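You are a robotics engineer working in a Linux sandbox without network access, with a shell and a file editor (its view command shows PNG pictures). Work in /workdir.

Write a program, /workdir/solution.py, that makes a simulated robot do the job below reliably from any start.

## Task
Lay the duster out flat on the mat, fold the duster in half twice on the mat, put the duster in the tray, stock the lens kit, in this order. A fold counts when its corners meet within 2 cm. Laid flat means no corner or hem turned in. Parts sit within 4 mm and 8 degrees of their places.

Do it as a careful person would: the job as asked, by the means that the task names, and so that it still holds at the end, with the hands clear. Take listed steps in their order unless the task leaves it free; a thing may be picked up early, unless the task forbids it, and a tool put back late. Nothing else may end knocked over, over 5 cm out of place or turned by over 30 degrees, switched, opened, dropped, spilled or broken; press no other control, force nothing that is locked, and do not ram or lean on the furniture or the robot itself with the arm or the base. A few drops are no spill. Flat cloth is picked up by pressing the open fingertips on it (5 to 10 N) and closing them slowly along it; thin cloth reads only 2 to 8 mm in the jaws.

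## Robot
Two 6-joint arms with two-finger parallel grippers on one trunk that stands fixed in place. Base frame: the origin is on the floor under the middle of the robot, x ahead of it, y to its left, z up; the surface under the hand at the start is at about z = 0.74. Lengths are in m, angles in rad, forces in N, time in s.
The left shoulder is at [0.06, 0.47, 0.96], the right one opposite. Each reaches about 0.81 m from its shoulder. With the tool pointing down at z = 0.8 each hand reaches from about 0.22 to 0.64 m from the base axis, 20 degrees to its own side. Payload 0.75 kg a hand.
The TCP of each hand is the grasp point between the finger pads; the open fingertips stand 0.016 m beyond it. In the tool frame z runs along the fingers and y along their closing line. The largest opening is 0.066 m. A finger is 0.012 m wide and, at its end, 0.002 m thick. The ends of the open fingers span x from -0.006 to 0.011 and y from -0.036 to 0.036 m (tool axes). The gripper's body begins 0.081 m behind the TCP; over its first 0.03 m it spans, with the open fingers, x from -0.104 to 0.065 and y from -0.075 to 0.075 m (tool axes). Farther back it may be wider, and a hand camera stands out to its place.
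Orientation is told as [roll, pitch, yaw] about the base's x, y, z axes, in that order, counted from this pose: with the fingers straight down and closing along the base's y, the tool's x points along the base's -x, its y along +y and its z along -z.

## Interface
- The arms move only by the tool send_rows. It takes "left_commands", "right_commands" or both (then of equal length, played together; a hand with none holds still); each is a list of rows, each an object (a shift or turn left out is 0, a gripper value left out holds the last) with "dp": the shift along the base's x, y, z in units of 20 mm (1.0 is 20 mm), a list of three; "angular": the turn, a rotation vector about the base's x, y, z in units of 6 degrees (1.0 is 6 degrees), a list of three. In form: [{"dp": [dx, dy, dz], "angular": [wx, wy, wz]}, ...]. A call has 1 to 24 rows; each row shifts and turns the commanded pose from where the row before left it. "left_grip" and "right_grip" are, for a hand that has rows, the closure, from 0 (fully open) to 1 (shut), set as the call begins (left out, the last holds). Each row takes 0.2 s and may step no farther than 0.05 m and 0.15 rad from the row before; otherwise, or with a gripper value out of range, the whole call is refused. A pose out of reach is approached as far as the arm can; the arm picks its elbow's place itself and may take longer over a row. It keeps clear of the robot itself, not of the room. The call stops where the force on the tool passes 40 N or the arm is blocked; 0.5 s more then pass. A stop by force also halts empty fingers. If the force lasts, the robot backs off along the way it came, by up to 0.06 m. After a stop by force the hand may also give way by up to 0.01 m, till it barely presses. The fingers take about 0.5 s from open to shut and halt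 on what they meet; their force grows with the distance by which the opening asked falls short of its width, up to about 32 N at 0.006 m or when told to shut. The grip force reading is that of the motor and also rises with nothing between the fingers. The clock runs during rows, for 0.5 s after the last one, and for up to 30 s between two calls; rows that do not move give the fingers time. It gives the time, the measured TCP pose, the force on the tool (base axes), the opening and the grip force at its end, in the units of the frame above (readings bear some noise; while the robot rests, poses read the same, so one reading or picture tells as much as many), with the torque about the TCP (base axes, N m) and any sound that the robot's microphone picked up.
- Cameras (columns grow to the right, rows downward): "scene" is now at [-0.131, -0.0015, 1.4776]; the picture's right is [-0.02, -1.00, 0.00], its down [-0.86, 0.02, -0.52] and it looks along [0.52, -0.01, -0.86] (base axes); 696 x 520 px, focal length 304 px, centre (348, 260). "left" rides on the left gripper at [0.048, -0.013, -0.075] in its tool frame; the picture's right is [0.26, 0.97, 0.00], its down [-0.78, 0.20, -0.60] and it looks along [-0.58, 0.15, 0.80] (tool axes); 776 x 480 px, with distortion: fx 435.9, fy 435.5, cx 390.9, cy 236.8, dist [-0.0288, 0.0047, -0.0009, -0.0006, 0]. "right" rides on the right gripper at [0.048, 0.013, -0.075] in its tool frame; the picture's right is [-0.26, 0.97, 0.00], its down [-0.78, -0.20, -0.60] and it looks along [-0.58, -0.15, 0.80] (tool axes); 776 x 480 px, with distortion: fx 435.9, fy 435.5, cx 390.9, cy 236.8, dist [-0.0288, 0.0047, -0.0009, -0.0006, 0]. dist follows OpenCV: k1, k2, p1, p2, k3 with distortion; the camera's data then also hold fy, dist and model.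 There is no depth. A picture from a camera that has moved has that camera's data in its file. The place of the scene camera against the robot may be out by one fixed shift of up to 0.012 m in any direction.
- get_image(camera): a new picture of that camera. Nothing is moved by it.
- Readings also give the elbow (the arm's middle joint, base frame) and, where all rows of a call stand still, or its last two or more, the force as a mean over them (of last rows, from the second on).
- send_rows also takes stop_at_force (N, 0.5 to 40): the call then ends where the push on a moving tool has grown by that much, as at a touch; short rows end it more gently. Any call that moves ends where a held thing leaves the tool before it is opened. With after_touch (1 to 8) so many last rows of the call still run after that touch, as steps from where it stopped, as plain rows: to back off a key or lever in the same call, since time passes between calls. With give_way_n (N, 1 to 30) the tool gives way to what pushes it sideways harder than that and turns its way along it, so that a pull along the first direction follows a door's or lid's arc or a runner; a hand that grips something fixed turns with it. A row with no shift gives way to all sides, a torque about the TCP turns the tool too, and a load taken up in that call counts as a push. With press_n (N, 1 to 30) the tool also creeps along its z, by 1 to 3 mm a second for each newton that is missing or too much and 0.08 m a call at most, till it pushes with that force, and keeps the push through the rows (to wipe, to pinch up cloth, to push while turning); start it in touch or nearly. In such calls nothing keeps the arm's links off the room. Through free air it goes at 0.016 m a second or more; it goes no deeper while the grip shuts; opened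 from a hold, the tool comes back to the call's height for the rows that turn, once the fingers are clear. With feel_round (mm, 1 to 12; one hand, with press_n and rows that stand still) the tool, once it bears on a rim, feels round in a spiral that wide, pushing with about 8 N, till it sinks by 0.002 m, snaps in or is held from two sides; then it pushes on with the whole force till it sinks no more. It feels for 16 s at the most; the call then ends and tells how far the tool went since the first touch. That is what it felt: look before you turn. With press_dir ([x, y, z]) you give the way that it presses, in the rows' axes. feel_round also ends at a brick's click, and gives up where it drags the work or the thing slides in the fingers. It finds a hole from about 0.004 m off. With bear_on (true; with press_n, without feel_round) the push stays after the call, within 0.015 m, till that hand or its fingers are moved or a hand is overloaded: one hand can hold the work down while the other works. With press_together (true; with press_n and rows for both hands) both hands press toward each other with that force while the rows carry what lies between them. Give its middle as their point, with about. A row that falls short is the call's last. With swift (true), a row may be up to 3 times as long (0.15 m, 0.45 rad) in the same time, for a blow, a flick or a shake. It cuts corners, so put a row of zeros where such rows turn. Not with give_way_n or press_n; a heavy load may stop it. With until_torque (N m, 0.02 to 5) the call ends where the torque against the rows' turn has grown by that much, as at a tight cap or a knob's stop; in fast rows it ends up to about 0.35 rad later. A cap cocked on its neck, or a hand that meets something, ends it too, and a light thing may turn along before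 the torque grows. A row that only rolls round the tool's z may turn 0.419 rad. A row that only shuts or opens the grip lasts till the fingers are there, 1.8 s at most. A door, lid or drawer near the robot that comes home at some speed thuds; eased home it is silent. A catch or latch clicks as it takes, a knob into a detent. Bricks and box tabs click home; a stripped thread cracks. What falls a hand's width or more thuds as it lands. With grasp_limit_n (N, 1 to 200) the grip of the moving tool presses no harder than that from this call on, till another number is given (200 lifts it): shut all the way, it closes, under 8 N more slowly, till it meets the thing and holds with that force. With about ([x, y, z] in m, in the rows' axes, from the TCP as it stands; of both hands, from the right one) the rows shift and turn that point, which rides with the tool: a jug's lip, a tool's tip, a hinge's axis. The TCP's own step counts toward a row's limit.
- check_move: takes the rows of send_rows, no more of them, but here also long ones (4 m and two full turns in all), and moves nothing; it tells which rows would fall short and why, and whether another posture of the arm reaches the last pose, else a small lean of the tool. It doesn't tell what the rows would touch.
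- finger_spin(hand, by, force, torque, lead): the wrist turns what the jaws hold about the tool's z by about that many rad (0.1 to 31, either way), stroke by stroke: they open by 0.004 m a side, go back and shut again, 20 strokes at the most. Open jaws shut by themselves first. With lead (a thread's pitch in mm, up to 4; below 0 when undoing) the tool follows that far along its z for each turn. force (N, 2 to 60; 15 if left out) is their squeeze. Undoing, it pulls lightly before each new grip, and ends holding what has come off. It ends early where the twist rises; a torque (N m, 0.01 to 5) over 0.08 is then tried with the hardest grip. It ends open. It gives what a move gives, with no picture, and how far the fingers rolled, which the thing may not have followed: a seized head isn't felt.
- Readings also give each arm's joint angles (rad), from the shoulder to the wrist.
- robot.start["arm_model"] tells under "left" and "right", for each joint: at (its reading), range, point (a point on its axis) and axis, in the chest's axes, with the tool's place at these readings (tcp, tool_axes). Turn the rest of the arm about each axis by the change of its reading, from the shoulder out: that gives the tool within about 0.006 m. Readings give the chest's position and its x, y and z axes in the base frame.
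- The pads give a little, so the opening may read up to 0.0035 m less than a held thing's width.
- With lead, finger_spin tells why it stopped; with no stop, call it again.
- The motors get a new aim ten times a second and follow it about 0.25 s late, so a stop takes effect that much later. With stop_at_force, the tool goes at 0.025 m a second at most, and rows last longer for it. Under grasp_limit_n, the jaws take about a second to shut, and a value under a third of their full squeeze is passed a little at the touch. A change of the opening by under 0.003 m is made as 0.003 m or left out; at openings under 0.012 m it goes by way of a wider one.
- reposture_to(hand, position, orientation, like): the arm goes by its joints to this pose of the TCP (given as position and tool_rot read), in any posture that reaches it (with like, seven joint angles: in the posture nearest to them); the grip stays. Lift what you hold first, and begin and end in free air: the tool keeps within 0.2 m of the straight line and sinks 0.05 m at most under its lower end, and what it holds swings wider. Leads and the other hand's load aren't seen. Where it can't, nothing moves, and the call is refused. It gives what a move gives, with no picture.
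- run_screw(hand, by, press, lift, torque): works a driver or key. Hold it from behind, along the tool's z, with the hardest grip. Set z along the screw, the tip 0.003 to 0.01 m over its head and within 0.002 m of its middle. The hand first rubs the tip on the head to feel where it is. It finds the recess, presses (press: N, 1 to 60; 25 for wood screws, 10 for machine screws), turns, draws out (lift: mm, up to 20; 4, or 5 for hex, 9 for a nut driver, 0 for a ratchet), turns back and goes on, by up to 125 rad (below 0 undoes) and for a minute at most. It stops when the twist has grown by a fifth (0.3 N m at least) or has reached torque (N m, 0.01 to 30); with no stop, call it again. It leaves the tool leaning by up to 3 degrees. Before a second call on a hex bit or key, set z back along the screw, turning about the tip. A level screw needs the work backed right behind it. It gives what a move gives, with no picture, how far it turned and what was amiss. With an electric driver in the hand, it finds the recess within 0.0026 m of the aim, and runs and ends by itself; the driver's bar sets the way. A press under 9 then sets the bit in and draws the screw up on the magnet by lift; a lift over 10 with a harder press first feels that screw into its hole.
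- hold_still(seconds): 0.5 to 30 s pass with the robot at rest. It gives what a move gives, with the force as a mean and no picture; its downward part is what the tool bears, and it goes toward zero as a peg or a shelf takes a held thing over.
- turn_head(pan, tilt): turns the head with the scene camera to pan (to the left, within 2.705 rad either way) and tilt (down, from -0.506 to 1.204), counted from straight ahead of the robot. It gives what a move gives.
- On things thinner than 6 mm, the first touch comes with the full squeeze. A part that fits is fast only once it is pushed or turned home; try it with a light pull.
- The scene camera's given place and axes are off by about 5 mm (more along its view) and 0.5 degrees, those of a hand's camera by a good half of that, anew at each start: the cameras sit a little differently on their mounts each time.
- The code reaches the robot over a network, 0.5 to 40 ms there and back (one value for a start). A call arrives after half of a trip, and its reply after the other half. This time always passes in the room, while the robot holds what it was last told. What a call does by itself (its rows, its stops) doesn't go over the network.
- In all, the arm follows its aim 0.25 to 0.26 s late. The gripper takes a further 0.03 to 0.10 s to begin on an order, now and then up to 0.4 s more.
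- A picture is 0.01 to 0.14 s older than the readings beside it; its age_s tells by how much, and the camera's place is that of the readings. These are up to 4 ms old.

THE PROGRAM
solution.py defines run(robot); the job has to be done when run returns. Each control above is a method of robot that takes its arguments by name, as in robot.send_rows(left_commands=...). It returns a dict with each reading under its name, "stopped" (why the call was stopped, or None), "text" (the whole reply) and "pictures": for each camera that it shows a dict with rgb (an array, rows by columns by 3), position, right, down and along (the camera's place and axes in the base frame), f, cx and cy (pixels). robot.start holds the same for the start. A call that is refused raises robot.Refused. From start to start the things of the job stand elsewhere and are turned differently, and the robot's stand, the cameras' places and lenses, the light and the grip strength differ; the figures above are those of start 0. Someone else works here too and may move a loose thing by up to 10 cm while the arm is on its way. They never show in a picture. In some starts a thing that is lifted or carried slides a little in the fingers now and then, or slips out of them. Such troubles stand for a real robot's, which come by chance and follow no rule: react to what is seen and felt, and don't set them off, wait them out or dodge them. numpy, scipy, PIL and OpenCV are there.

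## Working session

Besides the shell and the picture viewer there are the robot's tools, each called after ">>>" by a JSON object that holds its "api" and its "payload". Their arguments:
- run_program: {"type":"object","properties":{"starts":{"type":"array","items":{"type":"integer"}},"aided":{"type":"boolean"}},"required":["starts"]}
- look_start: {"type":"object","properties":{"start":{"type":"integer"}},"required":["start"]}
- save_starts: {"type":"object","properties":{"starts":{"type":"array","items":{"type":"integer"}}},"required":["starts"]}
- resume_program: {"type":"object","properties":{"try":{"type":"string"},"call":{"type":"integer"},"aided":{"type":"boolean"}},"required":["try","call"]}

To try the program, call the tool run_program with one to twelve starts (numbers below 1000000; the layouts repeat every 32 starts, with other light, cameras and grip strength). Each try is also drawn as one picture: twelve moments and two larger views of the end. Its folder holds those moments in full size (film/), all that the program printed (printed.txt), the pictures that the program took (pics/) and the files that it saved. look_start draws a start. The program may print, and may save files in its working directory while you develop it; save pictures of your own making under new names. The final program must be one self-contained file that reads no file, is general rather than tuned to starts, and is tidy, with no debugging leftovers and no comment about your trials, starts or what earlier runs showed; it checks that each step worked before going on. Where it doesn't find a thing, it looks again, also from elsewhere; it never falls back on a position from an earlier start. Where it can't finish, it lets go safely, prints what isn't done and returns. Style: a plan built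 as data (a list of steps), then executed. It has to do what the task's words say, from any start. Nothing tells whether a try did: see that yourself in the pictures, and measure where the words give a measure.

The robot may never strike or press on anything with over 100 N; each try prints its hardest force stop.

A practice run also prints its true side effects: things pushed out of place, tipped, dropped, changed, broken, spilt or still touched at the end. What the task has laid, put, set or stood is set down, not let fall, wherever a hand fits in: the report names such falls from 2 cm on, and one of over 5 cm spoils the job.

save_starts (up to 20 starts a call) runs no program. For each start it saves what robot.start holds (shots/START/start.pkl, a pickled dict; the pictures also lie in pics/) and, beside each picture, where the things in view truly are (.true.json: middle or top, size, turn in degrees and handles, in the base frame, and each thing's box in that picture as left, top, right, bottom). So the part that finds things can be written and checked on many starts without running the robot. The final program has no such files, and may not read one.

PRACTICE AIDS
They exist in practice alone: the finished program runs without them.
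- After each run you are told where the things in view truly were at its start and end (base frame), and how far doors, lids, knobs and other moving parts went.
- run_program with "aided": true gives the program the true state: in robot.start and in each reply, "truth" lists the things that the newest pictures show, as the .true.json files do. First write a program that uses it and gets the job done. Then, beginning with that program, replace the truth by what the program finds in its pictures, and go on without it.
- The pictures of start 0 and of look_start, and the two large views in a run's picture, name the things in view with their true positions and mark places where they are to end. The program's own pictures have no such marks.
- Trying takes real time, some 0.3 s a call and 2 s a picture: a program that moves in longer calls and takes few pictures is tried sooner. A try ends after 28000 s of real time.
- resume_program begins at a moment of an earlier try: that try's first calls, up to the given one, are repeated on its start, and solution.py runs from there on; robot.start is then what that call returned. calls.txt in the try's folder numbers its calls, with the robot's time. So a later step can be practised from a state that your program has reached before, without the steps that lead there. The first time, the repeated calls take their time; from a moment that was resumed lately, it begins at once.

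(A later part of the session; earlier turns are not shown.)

```bash
cd /workdir; for s in 5 14; do echo == $s; grep -E '^(OFFS|calib|RACK|KR|KP.*(see|at) q|SEAT|HOME|RESULT|GRIP)' runs/037_start$s/log.txt | cut -c1-165 | head -34; done; echo == 8;  grep -E '^(RACK|PART|KR|KP.*(see|at) q|SEAT|HOME|RESULT|GRIP)' runs/037_start8/log.txt | cut -c1-165 | head -16
```

```text
== 5
OFFSETS [[2.67, 1.774, -1.825], [-0.781, -1.986, 2.582]]
calibrated [0.459, 0.188] [[[-0.07, 0.05, 0.52], [-21.6, -1.7, 5.8]], ['left', [-0.28, -0.09, 0.02, 0.23, 1.0, -2.08], [4.7, 3.2, -1.9]], ['right', [0.07, -0.18, 0.3
RACK [0.54, -0.143, 0.764, -0.438] 0.3932 [0.7940000295639038]
GRIP lens spray bottle 9.0 [0.308, -0.342, 0.786, -2.697, 21.976, -1.035] [0.541, -0.063, 0.789, 40.243, 16.793, 14.213] [0.1945, 0.0428]
KR [0.539, -0.139, 0.764, 0.126] rack q0.37
KP lens spray bottle see q0.51 [ 1.  9. -1.]
KP lens spray bottle at q0.58 [ 1. -2. -4.]
KP lens spray bottle at q0.56 [ 0. -1.  1.]
SEAT lens spray bottle [-1.338, 8.505, -3.334] [1.451, 0.591] 0.1858 18 [[-2.0, 8.0, -10.0], 0]
SEAT lens spray bottle [3.377, -1.92, 7.014] [2.259, 0.946] 0.2088 18 [[2.0, -2.0, 1.0], 1]
SEAT lens spray bottle [-0.689, 0.639, 9.713] [0.943, 0.717] 0.2284 18 [[0.0, 1.0, 3.0], 1]
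SEAT lens spray bottle [-1.198, 1.733, -1.388] [0.558, 0.611] 0.1772 18 [[-2.0, -0.0, -8.0], 1]
SEAT lens spray bottle [-0.091, -1.914, -3.488] [0.261, 0.101] 0.1747 18 [[0.0, -3.0, -10.0], 1]
SEAT lens spray bottle [-0.813, -0.313, -1.633] [0.24, 0.091] 0.1709 18 [[-1.0, -2.0, -8.0], 1]
SEAT lens spray bottle [-0.779, 0.352, -0.169] [-0.189, -0.262] 0.1669 17 [[-2.0, -0.0, -6.0], 2]
SEAT lens spray bottle [2.811, 1.659, 3.154] [-0.33, -0.147] 0.1121 16 [[-10.0, -5.0, -3.0], 2]
SEAT lens spray bottle [1.185, 0.311, 2.887] [-0.869, -0.48] 0.1027 16 [[-12.0, -7.0, -3.0], 2]
SEAT lens spray bottle [-0.238, -0.823, 0.394] [-0.966, -0.582] 0.1062 16 [[-14.0, -8.0, -5.0], 2]
SEAT lens spray bottle [0.987, 3.031, 6.394] [-0.867, -0.628] 0.1141 15 [[-11.0, -6.0, 1.0], 2]
SEAT lens spray bottle [1.444, 2.27, 2.312] [-0.613, -0.544] 0.1057 15 [[-11.0, -7.0, -3.0], 2]
SEAT lens spray bottle [1.587, 1.309, 2.899] [-0.136, 0.194] 0.1209 15 [[-11.0, -8.0, -3.0], 1]
SEAT lens spray bottle [-3.18, -2.493, -3.637] [-0.764, -0.769] 0.1052 15 [[-15.0, -11.0, -9.0], 2]
SEAT lens spray bottle [1.378, 0.008, 6.411] [-0.251, -0.213] 0.1099 15 [[-11.0, -9.0, 0.0], 1]
SEAT lens spray bottle [0.511, 0.803, 0.761] [-0.287, -0.285] 0.1137 15 [[-12.0, -9.0, -5.0], 1]
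SEAT lens spray bottle [-2.252, 1.077, -0.269] [-0.716, -0.374] 0.1158 14 [[-12.0, -8.0, -6.0], 2]
SEAT lens spray bottle [0.397, 0.844, 2.562] [-0.565, -0.245] 0.1061 14 [[-9.0, -9.0, -3.0], 2]
SEAT lens spray bottle [1.849, 1.45, 6.402] [-0.79, -0.481] 0.1002 13 [[-7.0, -5.0, 1.0], 2]
SEAT lens spray bottle [2.307, 0.223, 2.391] [-0.157, -0.087] 0.1152 13 [[-7.0, -7.0, -4.0], 1]
SEAT lens spray bottle [-1.592, 0.143, -0.605] [-0.757, -0.38] 0.1118 13 [[-10.0, -7.0, -6.0], 2]
SEAT lens spray bottle [-1.458, -2.364, -1.836] [-0.735, -0.786] 0.1024 13 [[-10.0, -9.0, -8.0], 2]
SEAT lens spray bottle [1.52, 2.202, 6.141] [-0.269, -0.086] 0.1059 13 [[-7.0, -5.0, 0.0], 1]
SEAT lens spray bottle [0.471, -0.335, -3.492] [-0.412, -0.14] 0.1031 13 [[-8.0, -8.0, -9.0], 2]
SEAT lens spray bottle [2.649, -0.428, -0.013] [-0.563, -0.508] 0.0967 12 [[-7.0, -5.0, -6.0], 2]
SEAT lens spray bottle [-0.087, -0.287, -0.785] [-0.68, -0.708] 0.1007 12 [[-10.0, -5.0, -6.0], 2]
== 14
OFFSETS [[-6.914, 3.306, 2.985], [2.948, 3.01, -2.403]]
calibrated [0.464, 0.183] [[[0.02, 0.08, -0.2], [-8.0, -7.7, 3.3]], ['left', [0.44, -0.25, 0.13, -2.95, -1.3, -0.83], [-4.9, 2.8, 3.1]], ['right', [-0.25, 0.11, 0.1,
RACK [0.548, -0.148, 0.764, 0.359] 0.3863 [0.7929999828338623]
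GRIP lens spray bottle 12.0 [0.448, -0.368, 0.786, 64.796, 9.369, 19.905] [0.548, -0.068, 0.789, 39.518, 16.971, 13.999] [0.0158, 0.1391]
KR [0.542, -0.146, 0.764, 0.106] rack q0.36
KP lens spray bottle see q0.47 [-13.  11.  -2.]
KP lens spray bottle at q0.55 [-1.  3. -7.]
KP lens spray bottle at q0.55 [0. 2. 2.]
SEAT lens spray bottle [2.209, 0.465, -2.933] [0.906, 1.692] 0.207 18 [[2.0, -0.0, -9.0], 1]
SEAT lens spray bottle [-1.147, 1.995, 2.551] [1.309, 1.632] 0.2157 18 [[-2.0, 2.0, -4.0], 1]
SEAT lens spray bottle [0.67, 0.743, 9.467] [0.869, 0.411] 0.2405 18 [[1.0, 2.0, 2.0], 1]
SEAT lens spray bottle [-0.235, 1.007, -4.354] [0.15, 0.322] 0.1977 18 [[-2.0, -0.0, -11.0], 1]
SEAT lens spray bottle [-0.442, -0.545, -4.486] [0.047, 0.001] 0.1862 18 [[-2.0, -1.0, -11.0], 1]
SEAT lens spray bottle [-0.777, -1.166, -1.064] [0.207, -0.244] 0.1932 18 [[-2.0, -2.0, -8.0], 1]
SEAT lens spray bottle [-2.245, -0.619, 2.831] [0.028, -0.087] 0.208 17 [[-2.0, -0.0, -2.0], 1]
SEAT lens spray bottle [0.666, 0.69, 8.726] [0.452, 0.282] 0.2479 17 [[2.0, 1.0, 2.0], 1]
SEAT lens spray bottle [0.413, 0.616, 2.494] [-0.064, -0.195] 0.1831 17 [[-4.0, -1.0, -4.0], 1]
SEAT lens spray bottle [2.875, 0.883, 2.107] [-0.454, -0.432] 0.1881 16 [[-4.0, -1.0, -4.0], 2]
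SEAT lens spray bottle [1.225, 1.062, 2.454] [-0.083, -0.3] 0.1801 16 [[-5.0, -1.0, -4.0], 1]
SEAT lens spray bottle [1.324, 0.02, 1.454] [0.036, -0.056] 0.166 16 [[-6.0, -2.0, -5.0], 1]
SEAT lens spray bottle [-2.828, -0.184, -3.322] [-0.333, -0.234] 0.1652 16 [[-9.0, -2.0, -10.0], 1]
SEAT lens spray bottle [0.692, -0.702, 1.512] [-0.134, -0.159] 0.1674 16 [[-6.0, -3.0, -5.0], 1]
SEAT lens spray bottle [-3.568, 0.2, 4.588] [-0.147, -0.19] 0.202 15 [[-3.0, -1.0, 0.0], 1]
SEAT lens spray bottle [1.093, 0.909, 11.887] [0.97, 0.566] 0.2353 15 [[-0.0, -0.0, 5.0], 1]
SEAT lens spray bottle [-2.803, -1.198, -6.557] [-0.147, -0.329] 0.1075 15 [[-12.0, -6.0, -13.0], 1]
SEAT lens spray bottle [-1.66, -0.491, -2.34] [-0.248, -0.319] 0.1633 15 [[-11.0, -5.0, -8.0], 1]
SEAT lens spray bottle [0.797, 1.218, 2.485] [-0.023, -0.168] 0.1016 15 [[-9.0, -4.0, -3.0], 1]
SEAT lens spray bottle [0.399, 1.858, 5.378] [-0.26, -0.33] 0.1076 14 [[-6.0, -3.0, -1.0], 2]
SEAT lens spray bottle [2.279, 2.821, 3.459] [0.42, 0.503] 0.1809 14 [[-5.0, -2.0, -3.0], 1]
SEAT lens spray bottle [-3.121, -2.664, -3.955] [-0.422, -0.495] 0.1116 14 [[-10.0, -7.0, -10.0], 2]
SEAT lens spray bottle [1.522, 1.053, 6.928] [0.301, 0.022] 0.1829 14 [[-4.0, -4.0, 1.0], 1]
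SEAT lens spray bottle [0.053, 1.283, -0.015] [0.366, 0.451] 0.1694 14 [[-6.0, -4.0, -6.0], 1]
SEAT lens spray bottle [-0.163, -1.011, -1.11] [-0.08, -0.25] 0.1747 13 [[-4.0, -3.0, -7.0], 1]
SEAT lens spray bottle [0.102, -0.077, 0.532] [-0.069, -0.11] 0.1808 13 [[-4.0, -3.0, -6.0], 1]
== 8
RACK [0.599, -0.089, 0.764, 0.095] 0.3671 [0.7720000147819519]
PART air blower [0.436, -0.252, 0.741] 0.565 [0.416, -0.238, 0.79]
PART lens spray bottle [0.524, -0.273, 0.741] 0.5163 [0.515, -0.265, 0.788]
PART swab tube [0.54, -0.327, 0.741] 0.5974 [0.534, -0.32, 0.78]
PART lens brush [0.664, -0.168, 0.741] 0.6982 [0.654, -0.163, 0.79]
GRIP lens spray bottle 50.9012 [0.524, -0.273, 0.786, 93.043, -2.017, 37.946] [0.599, -0.009, 0.789, 40.562, 28.869, 24.71] [0.0042, 0.0801]
KR [0.599, -0.084, 0.766, -0.444] rack q0.36
KP lens spray bottle see q0.37 [ 0. 11.  3.]
RACK [0.599, -0.089, 0.764, 0.062] 0.3686 [0.7720000147819519]
PART air blower [0.436, -0.252, 0.741] 0.564 [0.416, -0.238, 0.79]
PART lens spray bottle [0.24, -0.15, 0.741] 0.212 [0.515, -0.265, 0.788]
PART swab tube [0.54, -0.327, 0.741] 0.5881 [0.534, -0.32, 0.78]
PART lens brush [0.664, -0.168, 0.741] 0.6971 [0.654, -0.163, 0.79]
GRIP lens spray bottle 20.0 [0.24, -0.15, 0.786, 10.674, 41.273, 7.779] [0.599, -0.009, 0.789, 40.562, 31.907, 27.312] [0.1417, 0.0801]
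KR [0.599, -0.084, 0.765, -0.515] rack q0.37
KP lens spray bottle see q0.14 [16. 38.  0.]
```

```bash
cd /workdir; wc -l src/*; cat build.sh; cat src/05_dev.py; cat src/10_geometry.py
```

```text
   62 src/05_dev.py
  130 src/10_geometry.py
  153 src/20_pictures.py
   54 src/25_fitting.py
  195 src/30_arms.py
  236 src/40_pinch.py
  299 src/50_spread.py
   91 src/60_fold.py
  175 src/75_kitsight.py
  205 src/80_kit.py
 1600 total
#!/bin/bash
# usage: build.sh [extra files] : development build
cd /workdir; cat src/05_dev.py src/[1-9]*.py "$@" > solution.py; echo; echo 'run = dev(run)' >> solution.py; python3 -m py_compile solution.py && echo built
import time, pickle, traceback
import numpy as np, cv2
_T0=time.time(); _log=open('log.txt','w'); _N=[0]; TRUTH={}; _calls=[0]; MAXCALLS=[150]
def _f(x):
    if isinstance(x,np.ndarray): return np.round(x,3).tolist()
    if isinstance(x,(float,np.floating)): return round(float(x),4)
    if isinstance(x,(list,tuple)): return [_f(y) for y in x]
    if isinstance(x,dict): return {k:_f(y) for k,y in x.items()}
    return x
def log(*a): print(*[_f(x) for x in a],file=_log,flush=True)
def show(rig,hands):
    L=rig.state
    log('  >',_calls[0],L['time'],*[f"{h[0]} {_f(rig.pose(h)[:3])} {rig.pose(h)[3:].round().astype(int).tolist()} F{L[h+'_contact_force']} w{L[h+'_width']}/{L[h+'_grip_force']}" for h in hands],(L['stopped'] or '')[:100],'SHORT '+L['text'][L['text'].find('short by')-90:][:160].replace('\n',' ') if 'short by' in L['text'] else '')
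def save(name,rgb,marks=(),text='',scale=1):
    im=cv2.resize(np.ascontiguousarray(rgb),None,fx=scale,fy=scale,interpolation=cv2.INTER_CUBIC)
    for i,m in enumerate(marks):
        if np.abs(m).max()<1e4: cv2.drawMarker(im,tuple(int(round((v+0.5)*scale)) for v in m),[(255,0,255),(0,255,0),(255,0,0),(0,255,255)][i%4],0,9,1)
    if im.shape[:2]==(480,776): im=np.ascontiguousarray(im[::-1,::-1])
    cv2.putText(im,text,(2,im.shape[0]-6),0,0.5,(255,255,255))
    _N[0]+=1; cv2.imwrite(f'{name}_{_N[0]:03d}.png',im[...,::-1]); log('  pic',f'{name}_{_N[0]:03d}',text,'rt',round(time.time()-_T0))
def dump(name,obj): pickle.dump(obj,open(f'{name}_{_N[0]:03d}.pkl','wb'))
class Spy:
    def __init__(s,r): s._r=r; s.start=r.start; s.Refused=r.Refused; s._t(r.start)
    def _t(s,o):
        for t in o.get('truth') or []: TRUTH[t['name']+('2' if t['name']=='tray' and 'top' in t else '')]=t
    def __getattr__(s,k):
        def f(**kw):
            _calls[0]+=1; assert _calls[0]<MAXCALLS[0],'too many calls'; o=getattr(s._r,k)(**kw); s._t(o); return o
        return f
def dev(fn):
    def run(robot):
        try: fn(Spy(robot))
        except Exception: log(traceback.format_exc()); print('EXC')
    return run
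def own(): return np.array(TRUTH['duster']['own_corners']) if 'duster' in TRUTH else np.zeros((0,3))
def off_corner(p):
    c=own()
    if not len(c): return None
    d=np.linalg.norm(c[:,:len(p)]-p,axis=1); return (int(d.argmin()),round(d.min()*1000))
def hp(rig,h,text=''):
    v=rig.look(h); p,a=rig.tool(h); w=rig.width(h)/2; im=v.rgb.copy()
    for c in own(): cv2.drawMarker(im,tuple(int(x) for x in np.clip(v.project(c),-999,999)),(255,0,0),0,9,1)
    save('h',np.ascontiguousarray(im[::-1,::-1][130:480,160:620]),text=f"{h[0]} {text} w{rig.width(h)*1000:.1f} {off_corner(rig.tips(h))}")
def vp(view,chart,text,marks=()):
    im=chart.rgb.copy(); t=TRUTH.get('duster')
    for i,c in enumerate(own()): cv2.circle(im,tuple(int(round(x)) for x in chart.pixels(view.on_plane(view.project(c)))),2,(255,0,0),-1)
    log('TOP',text,t and (t['own_corners'],t['lies_open'],t['top_z']))
    save('v',im,[chart.pixels(m) for m in marks],f"{text} {t and t['lies_open']}")
def _dots(v,pts,im,col):
    for q in v.project(np.array(pts)): cv2.circle(im,tuple(np.clip(q,-999,1999).round().astype(int).tolist()),1,col,-1)
def kp(v,p,foot,axis,text):
    im=(255*(v.rgb/255.)**0.7).astype(np.uint8); front,side,d,h=[a[0] for a in facing(v,foot[None],axis[None])]
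    z,r,sl,_=p.slices(0.004).T; g=np.arccos(np.clip((r+sl*(h-z))/d,-1,1))
    pts=[foot+zz*axis+rr*(np.cos(a)*front+np.sin(a)*side) for sg in (1,-1) for zz,rr,a in zip(z,r,sg*g)]
    pts+=[foot+zz*axis+rr*(np.cos(a)*front+np.sin(a)*side) for zz,rr in [(0,p.radius)]+[(b[0],b[2]) for b in p.bands] for a in np.linspace(-1.1,1.1,7)]
    _dots(v,pts,im,(0,255,0)); save('k',im,text=text); log('KP',p.name,text)
def kr(v,rack,text):
    im=v.rgb.copy(); _dots(v,placed(rack_edges(0),rack)[0],im,(255,0,255)); save('k',im,text=text); log('KR',rack,text)
def true_gap(p):
    if p.name not in TRUTH or 'tray' not in TRUTH: return None
    tr=TRUTH['tray']; yaw=tr['yaw']+90; r0=np.r_[np.array(tr['centre'][:2])+0.108*towards(yaw),RACK_TOP,yaw]; t=TRUTH[p.name]
    return ((hole_of(p,r0)-np.r_[t['centre'][:2],t['foot_top_z'][0]])*1000).round(),t['tilt']
"""Spread the duster, fold it twice, lay it in the tray and stock the lens kit.

Lengths are in metres, angles in degrees, places in the base frame.  A hand's
pose is (x, y, z, yaw, lean_x, lean_y): the jaws close at right angles to the
heading yaw, and the fingers lean from straight down towards (lean_x, lean_y).
"""
from dataclasses import dataclass
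from itertools import permutations

import cv2
import numpy as np
from numpy.linalg import norm
from scipy.ndimage import gaussian_filter1d, minimum_filter1d
from scipy.optimize import least_squares
from scipy.spatial.transform import Rotation

HANDS = ("left", "right")
SIDE_OF = {"left": 1, "right": -1}
SHOULDER = {"left": np.array([0.06, 0.47, 0.96]), "right": np.array([0.06, -0.47, 0.96])}
UPPER_ARM, FOREARM, WRIST_TO_TCP = 0.3059, 0.3, 0.2
FINGERTIP, FULL_OPENING = 0.016, 0.066
PARKED = {"left": (0.25, 0.45, 1.05, -10, 10, 0), "right": (0.25, -0.33, 1.05, 30, 9, 5)}
POSE_SCALE = np.array([1, 1, 1, 0.002, 0.002, 0.002])
UP = np.array([0.0, 0.0, 1.0])
FINGERS_DOWN = np.diag([-1.0, 1.0, -1.0])

TABLE = 0.741
MAT_HALF = np.array([0.19, 0.20])
SIDE = 0.316


class Failed(Exception):
    """A step could not be done."""


# ---------------------------------------------------------------- geometry

def unit(v):
    return np.asarray(v, float) / norm(v)


def heading(v):
    return np.degrees(np.arctan2(v[1], v[0]))


def towards(angle):
    return np.array([np.cos(np.radians(angle)), np.sin(np.radians(angle))])


def wrap(angle):
    return (angle + 180) % 360 - 180


def at(p, z):
    return np.array([p[0], p[1], z], float)


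def bearing(hand, p):
    return heading((p[0] - SHOULDER[hand][0], p[1] - SHOULDER[hand][1]))


def turn(rotvec):
    return Rotation.from_rotvec(rotvec).as_matrix()


def turn_between(a, b):
    return Rotation.from_matrix(b @ a.T).as_rotvec()


def leaning(lean_x, lean_y):
    return turn(np.radians([lean_y, -lean_x, 0]))


def tool_axes(yaw, lean_x, lean_y):
    return leaning(lean_x, lean_y) @ turn(UP * np.radians(yaw)) @ FINGERS_DOWN


def tips_at(p, z, yaw, tilt=0, lean=None):
    """The pose with the fingertips over p at height z, tilted towards the heading lean (or yaw)."""
    wrist = np.r_[yaw, tilt * towards(yaw if lean is None else lean)]
    axes = tool_axes(*wrist)
    edge = [np.interp(-axes[2, 0], [-0.15, 0.15], [-0.003, 0.0075]), 0, FINGERTIP]
    return np.r_[at(p, z) - axes @ edge, wrist]


def posture(hand, p, axes):
    """Joint angles (rad) for a pose, and the tool's twist per radian of each joint."""
    shoulder, along = SHOULDER[hand], axes[:, 2]
    wrist = p - WRIST_TO_TCP * along
    span = wrist - shoulder
    length = np.clip(norm(span), 0.05, UPPER_ARM + FOREARM - 1e-4)
    outward = unit(at(span, 0))
    sideways = np.cross(UP, outward)
    lean = np.arctan2(span @ outward, span[2]) - np.arccos(
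        (UPPER_ARM ** 2 + length ** 2 - FOREARM ** 2) / (2 * UPPER_ARM * length))
    bend = np.arccos((length ** 2 - UPPER_ARM ** 2 - FOREARM ** 2) / (2 * UPPER_ARM * FOREARM))
    elbow = shoulder + UPPER_ARM * (outward * np.sin(lean) + UP * np.cos(lean))
    forearm = outward * np.sin(lean + bend) + UP * np.cos(lean + bend)
    hinge = unit(np.cross(forearm, along) + 1e-9)
    angles = np.array([
        np.arctan2(span[1], span[0]), lean, bend,
        np.arctan2(sideways @ along, np.cross(sideways, forearm) @ along),
        np.arccos(np.clip(forearm @ along, -1, 1)),
        np.arctan2(np.cross(hinge, axes[:, 1]) @ along, hinge @ axes[:, 1])])
    about = np.array([UP, sideways, sideways, forearm, hinge, along])
    levers = p - np.array([shoulder, shoulder, elbow, wrist, wrist, wrist])
    return angles, np.c_[about, np.cross(about, levers)].T


def reachable(hand, pose, least_bend=0.4):
    """Whether a pose keeps clear of joint limits, full stretch and a straight wrist."""
    angles, _ = posture(hand, np.asarray(pose[:3], float), tool_axes(*pose[3:]))
    return bool(np.all(angles > [-1.7, -1.5, least_bend, -1.5, 0.22, -2.85])
                and np.all(angles < [1.7, 1.37, 2.45, 1.5, 2.05, 2.85]))


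def leant(pose, lean):
    """The pose with that much more lean, turned about the fingertips."""
    wrist = pose[3:] + np.r_[0, lean]
    return np.r_[pose[:3] + FINGERTIP * (tool_axes(*pose[3:]) - tool_axes(*wrist))[:, 2], wrist]


def within_reach(hand, pose):
    """The pose with the least added lean at which it is reachable; high up, with room to spare."""
    outward = towards(bearing(hand, pose))
    for least_bend in (np.interp(pose[2], [0.83, 0.95], [0.4, 0.75]), 0.55, 0.4, 0.25):
        for extra in sorted(range(-40, 82, 2), key=abs):
            if reachable(hand, leant(pose, extra * outward), least_bend):
                return leant(pose, extra * outward)
    return pose
```

```bash
cd /workdir; cat src/75_kitsight.py src/80_kit.py; cat dev/k2.py
```

```text
# ---------------------------------------------------------------- seeing the lens kit

@dataclass
class Part:
    """A round part, made of bands (top, radius at the bottom, radius at the top, colour) from its foot up.

    hole is the place of its hole, to the left of the rack's middle; it is held at one of the heights grips,
    with the force squeeze.
    """
    name: str
    hole: float
    grips: tuple
    squeeze: float
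    bands: list

    @property
    def radius(self):
        return self.bands[0][1]

    @property
    def height(self):
        return self.bands[-1][0]

    def slices(self, spacing):
        """Rows of (height, radius, slope, band), about that far apart."""
        rows, bottom = [], 0
        for band, (top, lower, upper, _) in enumerate(self.bands):
            count = max(1, round((top - bottom) / spacing))
            rows += [(bottom + share * (top - bottom), lower + share * (upper - lower), (upper - lower) / (top - bottom), band)
                     for share in (np.arange(count) + 0.5) / count]
            bottom = top
        return np.array(rows)


WHITE, BLUE, BLACK, BROWN = (200, 190, 165), (38, 57, 76), (25, 26, 20), (95, 70, 45)
RED, TEAL = (135, 38, 28), (31, 63, 53)
KIT = [
    Part("lens spray bottle", 0.0797, (0.045, 0.054), 25,
         [(0.0283, 0.016, 0.016, None), (0.054, 0.0164, 0.0164, BLUE), (0.0622, 0.016, 0.016, WHITE),
          (0.0716, 0.016, 0.009, WHITE), (0.095, 0.009, 0.009, BLUE)]),
    Part("lens brush", 0.029, (0.047, 0.058), 25,
         [(0.0682, 0.008, 0.008, BLACK), (0.0785, 0.0066, 0.0066, None), (0.095, 0.0056, 0.008, BROWN),
          (0.1, 0.008, 0.0053, BROWN)]),
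    Part("air blower", -0.026, (0.04,), 14,
         [(0.045, 0.021, 0.021, RED), (0.0645, 0.021, 0.008, RED), (0.099, 0.0045, 0.0023, BLACK)]),
    Part("swab tube", -0.0832, (0.045, 0.06), 22,
         [(0.0294, 0.012, 0.012, TEAL), (0.0514, 0.0123, 0.0123, TEAL), (0.0636, 0.012, 0.012, TEAL),
          (0.0782, 0.012, 0.012, WHITE), (0.08, 0.012, 0.0102, None)]),
]
RACK_TOP, HOLE_FLOOR, HOLE_EDGE = 0.764, 0.744, 0.0023
RACK_HALF = np.array([0.032, 0.108])


def facing(view, feet, axes):
    """For parts with these feet and axes: the ways to the camera and sideways, and the camera's distance and height."""
    sight = view.position - feet
    height = np.sum(sight * axes, axis=-1, keepdims=True)
    front = sight - height * axes
    distance = norm(front, axis=-1, keepdims=True)
    return front / distance, np.cross(axes, front / distance), distance, height


def colour_match(view, part, feet):
    """How much more like the part's colours the picture is where it would stand than beside that."""
    colours = log_colours(view, 0.5)
    front, side, _, _ = facing(view, feet, UP)
    scores, weights = [], []
    rows = part.slices(0.008)
    for band, (_, _, _, colour) in enumerate(part.bands):
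        if colour is None:
            continue
        gap = colours - np.log(np.array(colour, np.float32) + 12)
        shade = gap.mean(2)
        likeness = np.exp(-(shade / 0.7) ** 2 - np.sum((gap - shade[..., None]) ** 2, axis=2) / 0.25 ** 2)
        z, radius = rows[rows[:, 3] == band, :2].T[..., None]
        left, *inside, right = [
            np.nan_to_num(read_at(likeness, view, feet[:, None] + z * UP + ahead * radius * front[:, None]
                                  + (across * radius + beyond) * side[:, None])).mean(1)
            for across, ahead, beyond in [(-1, 0, -0.005), (-0.55, 0.8, 0), (0, 1, 0), (0.55, 0.8, 0), (1, 0, 0.005)]]
        scores.append(np.mean(inside, axis=0) - (left + right) / 2)
        weights.append(len(z) * (0.4 if colour == WHITE else 1))
    return np.average(scores, axis=0, weights=weights)


def axes_of(values):
    axes = np.c_[values[:, 3:5], np.ones(len(values))]
    return axes / norm(axes, axis=1, keepdims=True)


def part_in(view, part, foot, axis, spread, squeeze=1.0):
    """The part's foot and axis as its edges show them in a close view, and how well they show."""
    colours = log_colours(view)
    z, radius, slope, _ = part.slices(0.003).T
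    rims = [(0, part.radius)] + [(top, upper) for top, _, upper, _ in part.bands[:-1]]
    rim_z, rim_radius = np.repeat(rims, 9, axis=0).T
    rim_angle = np.tile(np.linspace(-1.1, 1.1, 9), len(rims))

    def score(values, blur):
        feet, axes = values[:, :3], axes_of(values)
        front, side, distance, height = facing(view, feet, axes)
        grazing = np.arccos(np.clip((radius + slope * (height - z)) / distance, -1, 1))
        angles = np.c_[grazing, -grazing, np.tile(rim_angle, (len(values), 1))][..., None]
        outward = np.cos(angles) * front[:, None] + squeeze * np.sin(angles) * side[:, None]
        points = feet[:, None] + np.r_[z, z, rim_z][:, None] * axes[:, None] + np.r_[radius, radius, rim_radius][:, None] * outward
        across = blur * np.where(np.arange(len(points[0]))[:, None] < 2 * len(z), outward, axes[:, None])
        step = norm(read_at(colours, view, points + across) - read_at(colours, view, points - across), axis=-1)
        return np.nan_to_num(step / (step + 0.3), nan=0.25).mean(1)

    found, quality = fit(score, np.r_[foot, axis[:2] / axis[2]], spread, (max(0.0012, max(spread[:3]) / 2), 0.0003))
    return found[:3], axes_of(found[None])[0], quality


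def placed(points, places):
    """Points of the rack's own frame, for each of its places (x, y, z, heading)."""
    x, y, z, angle = np.atleast_2d(places).T[..., None]
    c, s = towards(angle)
    return np.stack(np.broadcast_arrays(x + c * points[:, 0] - s * points[:, 1],
                                        y + s * points[:, 0] + c * points[:, 1], z), -1)


def rack_edges(inset):
    """Points of the rack's top that lie that far from the edges of its holes and its own."""
    ring = towards(np.arange(0, 360, 12)).T
    along = np.linspace(-0.9, 0.9, 16)
    border = [(side, s) for side in (-1, 1) for s in along] + [(s, side) for side in (-1, 1) for s in along[1::3]]
    return np.vstack([ring * (part.radius + HOLE_EDGE + inset) + [0, part.hole] for part in KIT]
                     + [np.array(border) * (RACK_HALF - inset)])


def rack_match(view):
    """A function that scores places of the rack by how much lighter its top is than what borders on it."""
    light = log_colours(view, 0.6).mean(2)

    def score(places, blur):
        step = read_at(light, view, placed(rack_edges(blur), places)) - read_at(light, view, placed(rack_edges(-blur), places))
        return np.nan_to_num(step / (np.abs(step) + 0.15), nan=0.1).mean(1)

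    return score


def rack_in(view, rack, spread):
    """The rack's place (x, y, z, heading) as a view shows it, and how well it shows."""
    return fit(rack_match(view), rack, spread, (max(0.001, max(spread[:3]) / 2), 0.0005))


def hole_of(part, rack):
    return placed(np.array([[0, part.hole]]), rack)[0, 0]


def find_rack(view, mat):
    """The rack's place anywhere to the right of the mat, or None."""
    places = grid_round([mat[0] + 0.08, mat[1] - 0.34, RACK_TOP, 0], [0.13, 0.13, 0, 15], [0.006, 0.006, 1, 5])
    score = rack_match(view)
    guess = places[np.argmax(np.concatenate([score(some, 0.004) for some in np.array_split(places, 8)]))]
    rack, quality = rack_in(view, guess, np.array([0.004, 0.004, 0.0001, 2]))
    log("RACK", rack, quality, score(guess[None], 0.004))  #D
    return rack if score(guess[None], 0.004)[0] > 0.3 else None


def find_parts(views, rack, doubtful=()):
    """The likeliest foot of every part, on the table or in its hole; doubtful holds (part, foot) found wrong."""
    feet = grid_round([0.53, rack[1] - 0.13, TABLE], [0.29, 0.27, 0], [0.004, 0.003, 1])
    ahead, aside = ((feet[:, :2] - rack[:2]) @ np.c_[towards(rack[3]), towards(rack[3] + 90)]).T
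    feet = feet[(ahead > RACK_HALF[0]) | (aside < -RACK_HALF[1]) | (ahead < -0.04)]
    found = {}
    for part in sorted(KIT, key=lambda part: -part.radius):
        places = np.vstack([grid_round(at(hole_of(part, rack), HOLE_FLOOR), [0.008, 0.006, 0], [0.004, 0.003, 1]), feet])
        taken = list(found.values()) + [foot for name, foot in doubtful if name == part.name]
        places = places[np.all([norm(places - foot, axis=1) > 0.028 for foot in taken + [np.zeros(3)]], axis=0)]
        scores = sum(np.maximum(colour_match(view, part, places), 0) for view in views)
        found[part.name] = places[np.argmax(scores)]
        log("PART", part.name, found[part.name], scores.max(), TRUTH.get(part.name, {}).get("centre"))  #D
    return found


# ---------------------------------------------------------------- stocking the lens kit

RIGHT = ["right"]
OVER_PARTS = 0.89
OUT_OF_SIGHT = (0.22, -0.52, 1.05, -10, 12, 0)
LOOKOUTS = [(0.25, -0.30, 0.98, 10, 12, 2), (0.42, -0.42, 0.96, 40, 10, 8), (0.40, -0.12, 0.96, -25, 10, -4)]
SEARCH = [np.zeros(2)] * 2 + [radius * towards(angle) for radius, step in [(0.0025, 60), (0.005, 36)]
                              for angle in range(0, 360, step)]


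def gripper_shape(opening):
    """Points on the fingers, the camera and the body, in the tool's frame."""
    fingers = [(x * (0.009 + 0.2 * back), side * (opening / 2 + y * (0.003 + 0.38 * back)), FINGERTIP - back)
               for back in np.linspace(0, 0.097, 12) for side in (-1, 1) for x in (-1, 0, 1) for y in (0, 0.5, 1)]
    camera = [(0.068, y, -0.062) for y in np.linspace(-0.04, 0.04, 7)]
    body = [(x, y, -0.081) for x in np.linspace(-0.104, 0.065, 12) for y in np.linspace(-0.075, 0.075, 11)]
    return np.array(fingers + camera + body)


def clearance(pose, shape, others):
    """The least gap between the gripper and the standing parts, given as (part, foot)."""
    points = pose[:3] + shape @ tool_axes(*pose[3:]).T
    return min([np.maximum(norm(points[:, :2] - foot[:2], axis=1) - part.radius, points[:, 2] - foot[2] - part.height).min()
                for part, foot in others], default=np.inf)


def upright_grip(point, yaw, tilt):
    return np.r_[point, yaw, tilt * towards(yaw)]


def plan_grip(part, foot, hole, others):
    """The poses in which to take a part and to set it into its hole, with the same tilt."""
    def best_pose(point, tilt, opening):
        options, shape = [], gripper_shape(opening)
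        for off in range(-70, 71, 10):
            pose = upright_grip(point, bearing("right", point) + off, tilt)
            if all(reachable("right", pose + np.r_[lift * UP, 0, 0, 0]) for lift in (0, 0.11)):
                options.append((0.15 * abs(off) + 3000 * max(0, 0.014 - clearance(pose, shape, others)), pose))
        return min(options, key=lambda option: option[0], default=(np.inf, None))

    options = []
    for tilt in range(10, 51, 4):
        for grip in part.grips:
            one, take = best_pose(foot + grip * UP, tilt, opening_for(part))
            other, put = best_pose(at(hole, HOLE_FLOOR + grip), tilt, 2 * part.radius + 0.012)
            options.append((one + other + 0.4 * abs(tilt - 22) + 100 * grip, take, put))
    cost, take, put = min(options, key=lambda option: option[0])
    log("GRIP", part.name, cost, take, put, take is not None and (clearance(take, gripper_shape(opening_for(part)), others), clearance(put, gripper_shape(2 * part.radius + 0.012), others)))  #D
    if cost == np.inf:
        raise Failed(f"the {part.name} is out of reach")
    return take, put


def opening_for(part):
    return min(FULL_OPENING, 2 * part.radius + 0.026)


def raised(pose, z):
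    return np.r_[pose[:2], z, pose[3:]]


def hop(rig, pose, over=OVER_PARTS, **options):
    """Take the right hand straight up, over the standing parts and straight down to a pose."""
    here = rig.pose("right")
    rig.move({"right": [raised(here, max(here[2], over)), raised(pose, max(pose[2], over)), pose]}, **options)


def look_at(rig, point, wrist, standing, opening):
    """A view of a point below the fingertips, from as near as the standing parts allow."""
    for distance in np.arange(0.145, 0.4, 0.015):
        pose = np.r_[point - tool_axes(*wrist) @ ([0.048, 0.013, -0.075] + distance * np.array([-0.3, -0.07, 0.95])), wrist]
        if clearance(pose, gripper_shape(opening), standing) > 0.02:
            break
    hop(rig, pose, grip={"right": opening})
    rig.stay(RIGHT)
    return rig.look("right")


def take_stock(rig, mat, doubtful, again):
    """The rack's place and the parts' feet; again adds views from the hand to that of the head."""
    views = []
    for pose in LOOKOUTS[:3 * again]:
        hop(rig, np.array(pose), grip={"right": FULL_OPENING})
        views.append(rig.look("right"))
    hop(rig, np.array(OUT_OF_SIGHT))
    views.insert(0, rig.look("scene"))
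    save("s", views[0].rgb[150:400, 380:660], scale=2)  #D
    for view in views:
        rack = find_rack(view, mat)
        if rack is not None:
            return rack, find_parts(views, rack, doubtful)
    return None, {}


def held_part(rig, part, grip, spread):
    """A view, and in it the foot and axis of the held part, which were last at grip in the tool's frame."""
    view, (p, axes) = rig.look("right"), rig.tool("right")
    squeeze = min(1, (rig.width("right") + 0.0013) / (2 * part.radius))
    foot, axis, quality = part_in(view, part, p + axes @ grip[0], axes @ grip[1], spread * IN_HAND, squeeze)
    if quality < 0.47:
        foot, axis, quality = max((part_in(view, part, p + axes @ grip[0] + drop * UP, axes @ grip[1], 2.5 * IN_HAND, squeeze)
                                   for drop in (-0.014, -0.007, 0, 0.007)), key=lambda found: found[2])
    kp(view, part, foot, axis, f"held q{quality:.2f}")  #D
    return view, foot, axis


IN_HAND = np.array([0.002, 0.002, 0.002, 0.025, 0.025])
ON_TABLE = np.array([0.005, 0.005, 0.003, 0.008, 0.008])


def has_part(rig, part):
    return -0.011 < rig.width("right") - 2 * part.radius < 0.003 and rig.state["right_grip_force"] > 2


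def take_part(rig, part, foot, pose):
    """Grip a standing part and lift it. Returns its foot and axis in the tool's frame, or None."""
    grip = pose[:3] - foot
    hop(rig, pose + np.r_[0.003 * UP, 0, 0, 0], step=0.025, grip={"right": opening_for(part)})
    for _ in range(3):
        view = rig.look("right")
        foot, axis, quality = part_in(view, part, foot, UP, ON_TABLE)
        kp(view, part, foot, axis, f"at q{quality:.2f} {((foot + grip - rig.pose('right')[:3]) * 1000).round()}")  #D
        if quality < 0.42:
            return None
        if norm(foot + grip - rig.pose("right")[:3]) < 0.004:
            break
        rig.settle({"right": np.r_[foot + grip, pose[3:]]}, 0.0025)
    rig.stay(RIGHT, grip={"right": 0}, grasp_limit_n=part.squeeze)
    if not has_part(rig, part):
        rig.stay(RIGHT, grip={"right": opening_for(part)})
        return None
    p, axes = rig.tool("right")
    return (foot - p) @ axes * [1, 0, 1], axis @ axes * [1, 0, 1]


def seat_part(rig, part, grip, rack, pose):
    """Carry the held part to its hole and push it home, steering by what the hand's camera shows. True if it is in."""
    hover = 0.007
    pose = np.r_[hole_of(part, rack) + 0.018 * UP - tool_axes(*pose[3:]) @ grip[0], pose[3:]]
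    hop(rig, pose, 0.865 + norm(grip[0]), step=0.03)
    search, steered = list(SEARCH), 0
    while search and has_part(rig, part):
        view, foot, axis = held_part(rig, part, grip, 1)
        p, axes = rig.tool("right")
        grip = (foot - p) @ axes, axis @ axes
        seen, quality = rack_in(view, rack, np.array([0.002, 0.002, 0.0012, 0.8]))
        rack = seen if quality > 0.2 else rack
        gap = hole_of(part, rack) + at(search[0], hover) - foot
        upright = np.cross(axis, UP) * (axis[2] < np.cos(np.radians(2)))
        log("SEAT", part.name, gap * 1000, np.degrees(axis[:2]), quality, len(search), true_gap(part))  #D
        if (norm(gap[:2]) > 0.0009 + 0.0002 * steered or abs(gap[2]) > 0.004 or upright.any()) and steered < 8:
            rig.swoop({"right": np.r_[upright, gap - np.cross(upright, foot - p)]}, 0.012)
            steered += 1
            continue
        rig.shift({"right": (gap[2] - hover - 0.01) * UP}, step=0.005)
        if rig.tool("right")[0][2] - p[2] < gap[2] - hover - 0.005:
            rig.stay(RIGHT, rows=7, **PRESS)
            _, foot, axis = held_part(rig, part, grip, 1)
            log("HOME", (foot - hole_of(part, rack)) * 1000, np.degrees(axis[:2]))  #D
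            if foot[2] < rack[2] - 0.012:
                return True
        rig.swoop({"right": np.r_[0, 0, 0, p - rig.tool("right")[0]] + np.r_[0, 0, 0, 0.004 * UP]}, 0.03)
        search, steered = search[1:], 0
    return False


def stock(rig, mat, part):
    """Take a part from the table and stand it in its hole in the rack."""
    doubtful = []
    for attempt in range(5):
        rack, feet = take_stock(rig, mat, doubtful, attempt > 1)
        if rack is None:
            continue
        foot = feet[part.name]
        if norm(foot - at(hole_of(part, rack), HOLE_FLOOR)) < 0.012:
            return
        others = [(other, feet[other.name]) for other in KIT if other is not part]
        take, put = plan_grip(part, foot, hole_of(part, rack), others)
        view = look_at(rig, hole_of(part, rack), put[3:], others + [(part, foot)], 2 * part.radius + 0.012)
        places = grid_round(rack, [0.024, 0.024, 0, 4], [0.003, 0.003, 1, 2])
        rack, quality = rack_in(view, places[np.argmax(rack_match(view)(places, 0.003))], np.array([0.002, 0.002, 0.003, 1]))
        kr(view, rack, f"rack q{quality:.2f}")  #D
        if quality < 0.2:
            continue
        view = look_at(rig, foot + 0.03 * UP, take[3:], others + [(part, foot)], FULL_OPENING)
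        places = grid_round(foot, [0.04, 0.04, 0], [0.003, 0.003, 1])
        seen, axis, quality = part_in(view, part, places[np.argmax(colour_match(view, part, places))], UP, ON_TABLE)
        kp(view, part, seen, axis, f"see q{quality:.2f} {((seen - foot) * 1000).round()}")  #D
        if quality < 0.42:
            doubtful.append((part.name, foot))
            continue
        grip = take_part(rig, part, seen, take + np.r_[seen - foot, 0, 0, 0])
        if grip is None:
            continue
        seated = seat_part(rig, part, grip, rack, put)
        if has_part(rig, part) and not seated:
            hop(rig, take + np.r_[seen - foot + 0.004 * UP, 0, 0, 0], 0.865 + norm(grip[0]), step=0.025)
            rig.stay(RIGHT, rows=4, **PRESS)
        rig.stay(RIGHT, grip={"right": 2 * part.radius + 0.012})
        rig.move({"right": raised(rig.pose("right"), OVER_PARTS)}, step=0.02)
        if seated:
            return
    raise Failed(f"the {part.name} is not in its hole")
MAXCALLS[0]=330
def run(robot):
    rig=Rig(robot); mat=survey(rig); rig.park()
    for part in KIT:
        stock(rig,mat,part); log('RESULT',rig.state['time'],part.name,true_gap(part))
    take_stock(rig,mat,[],False)
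```

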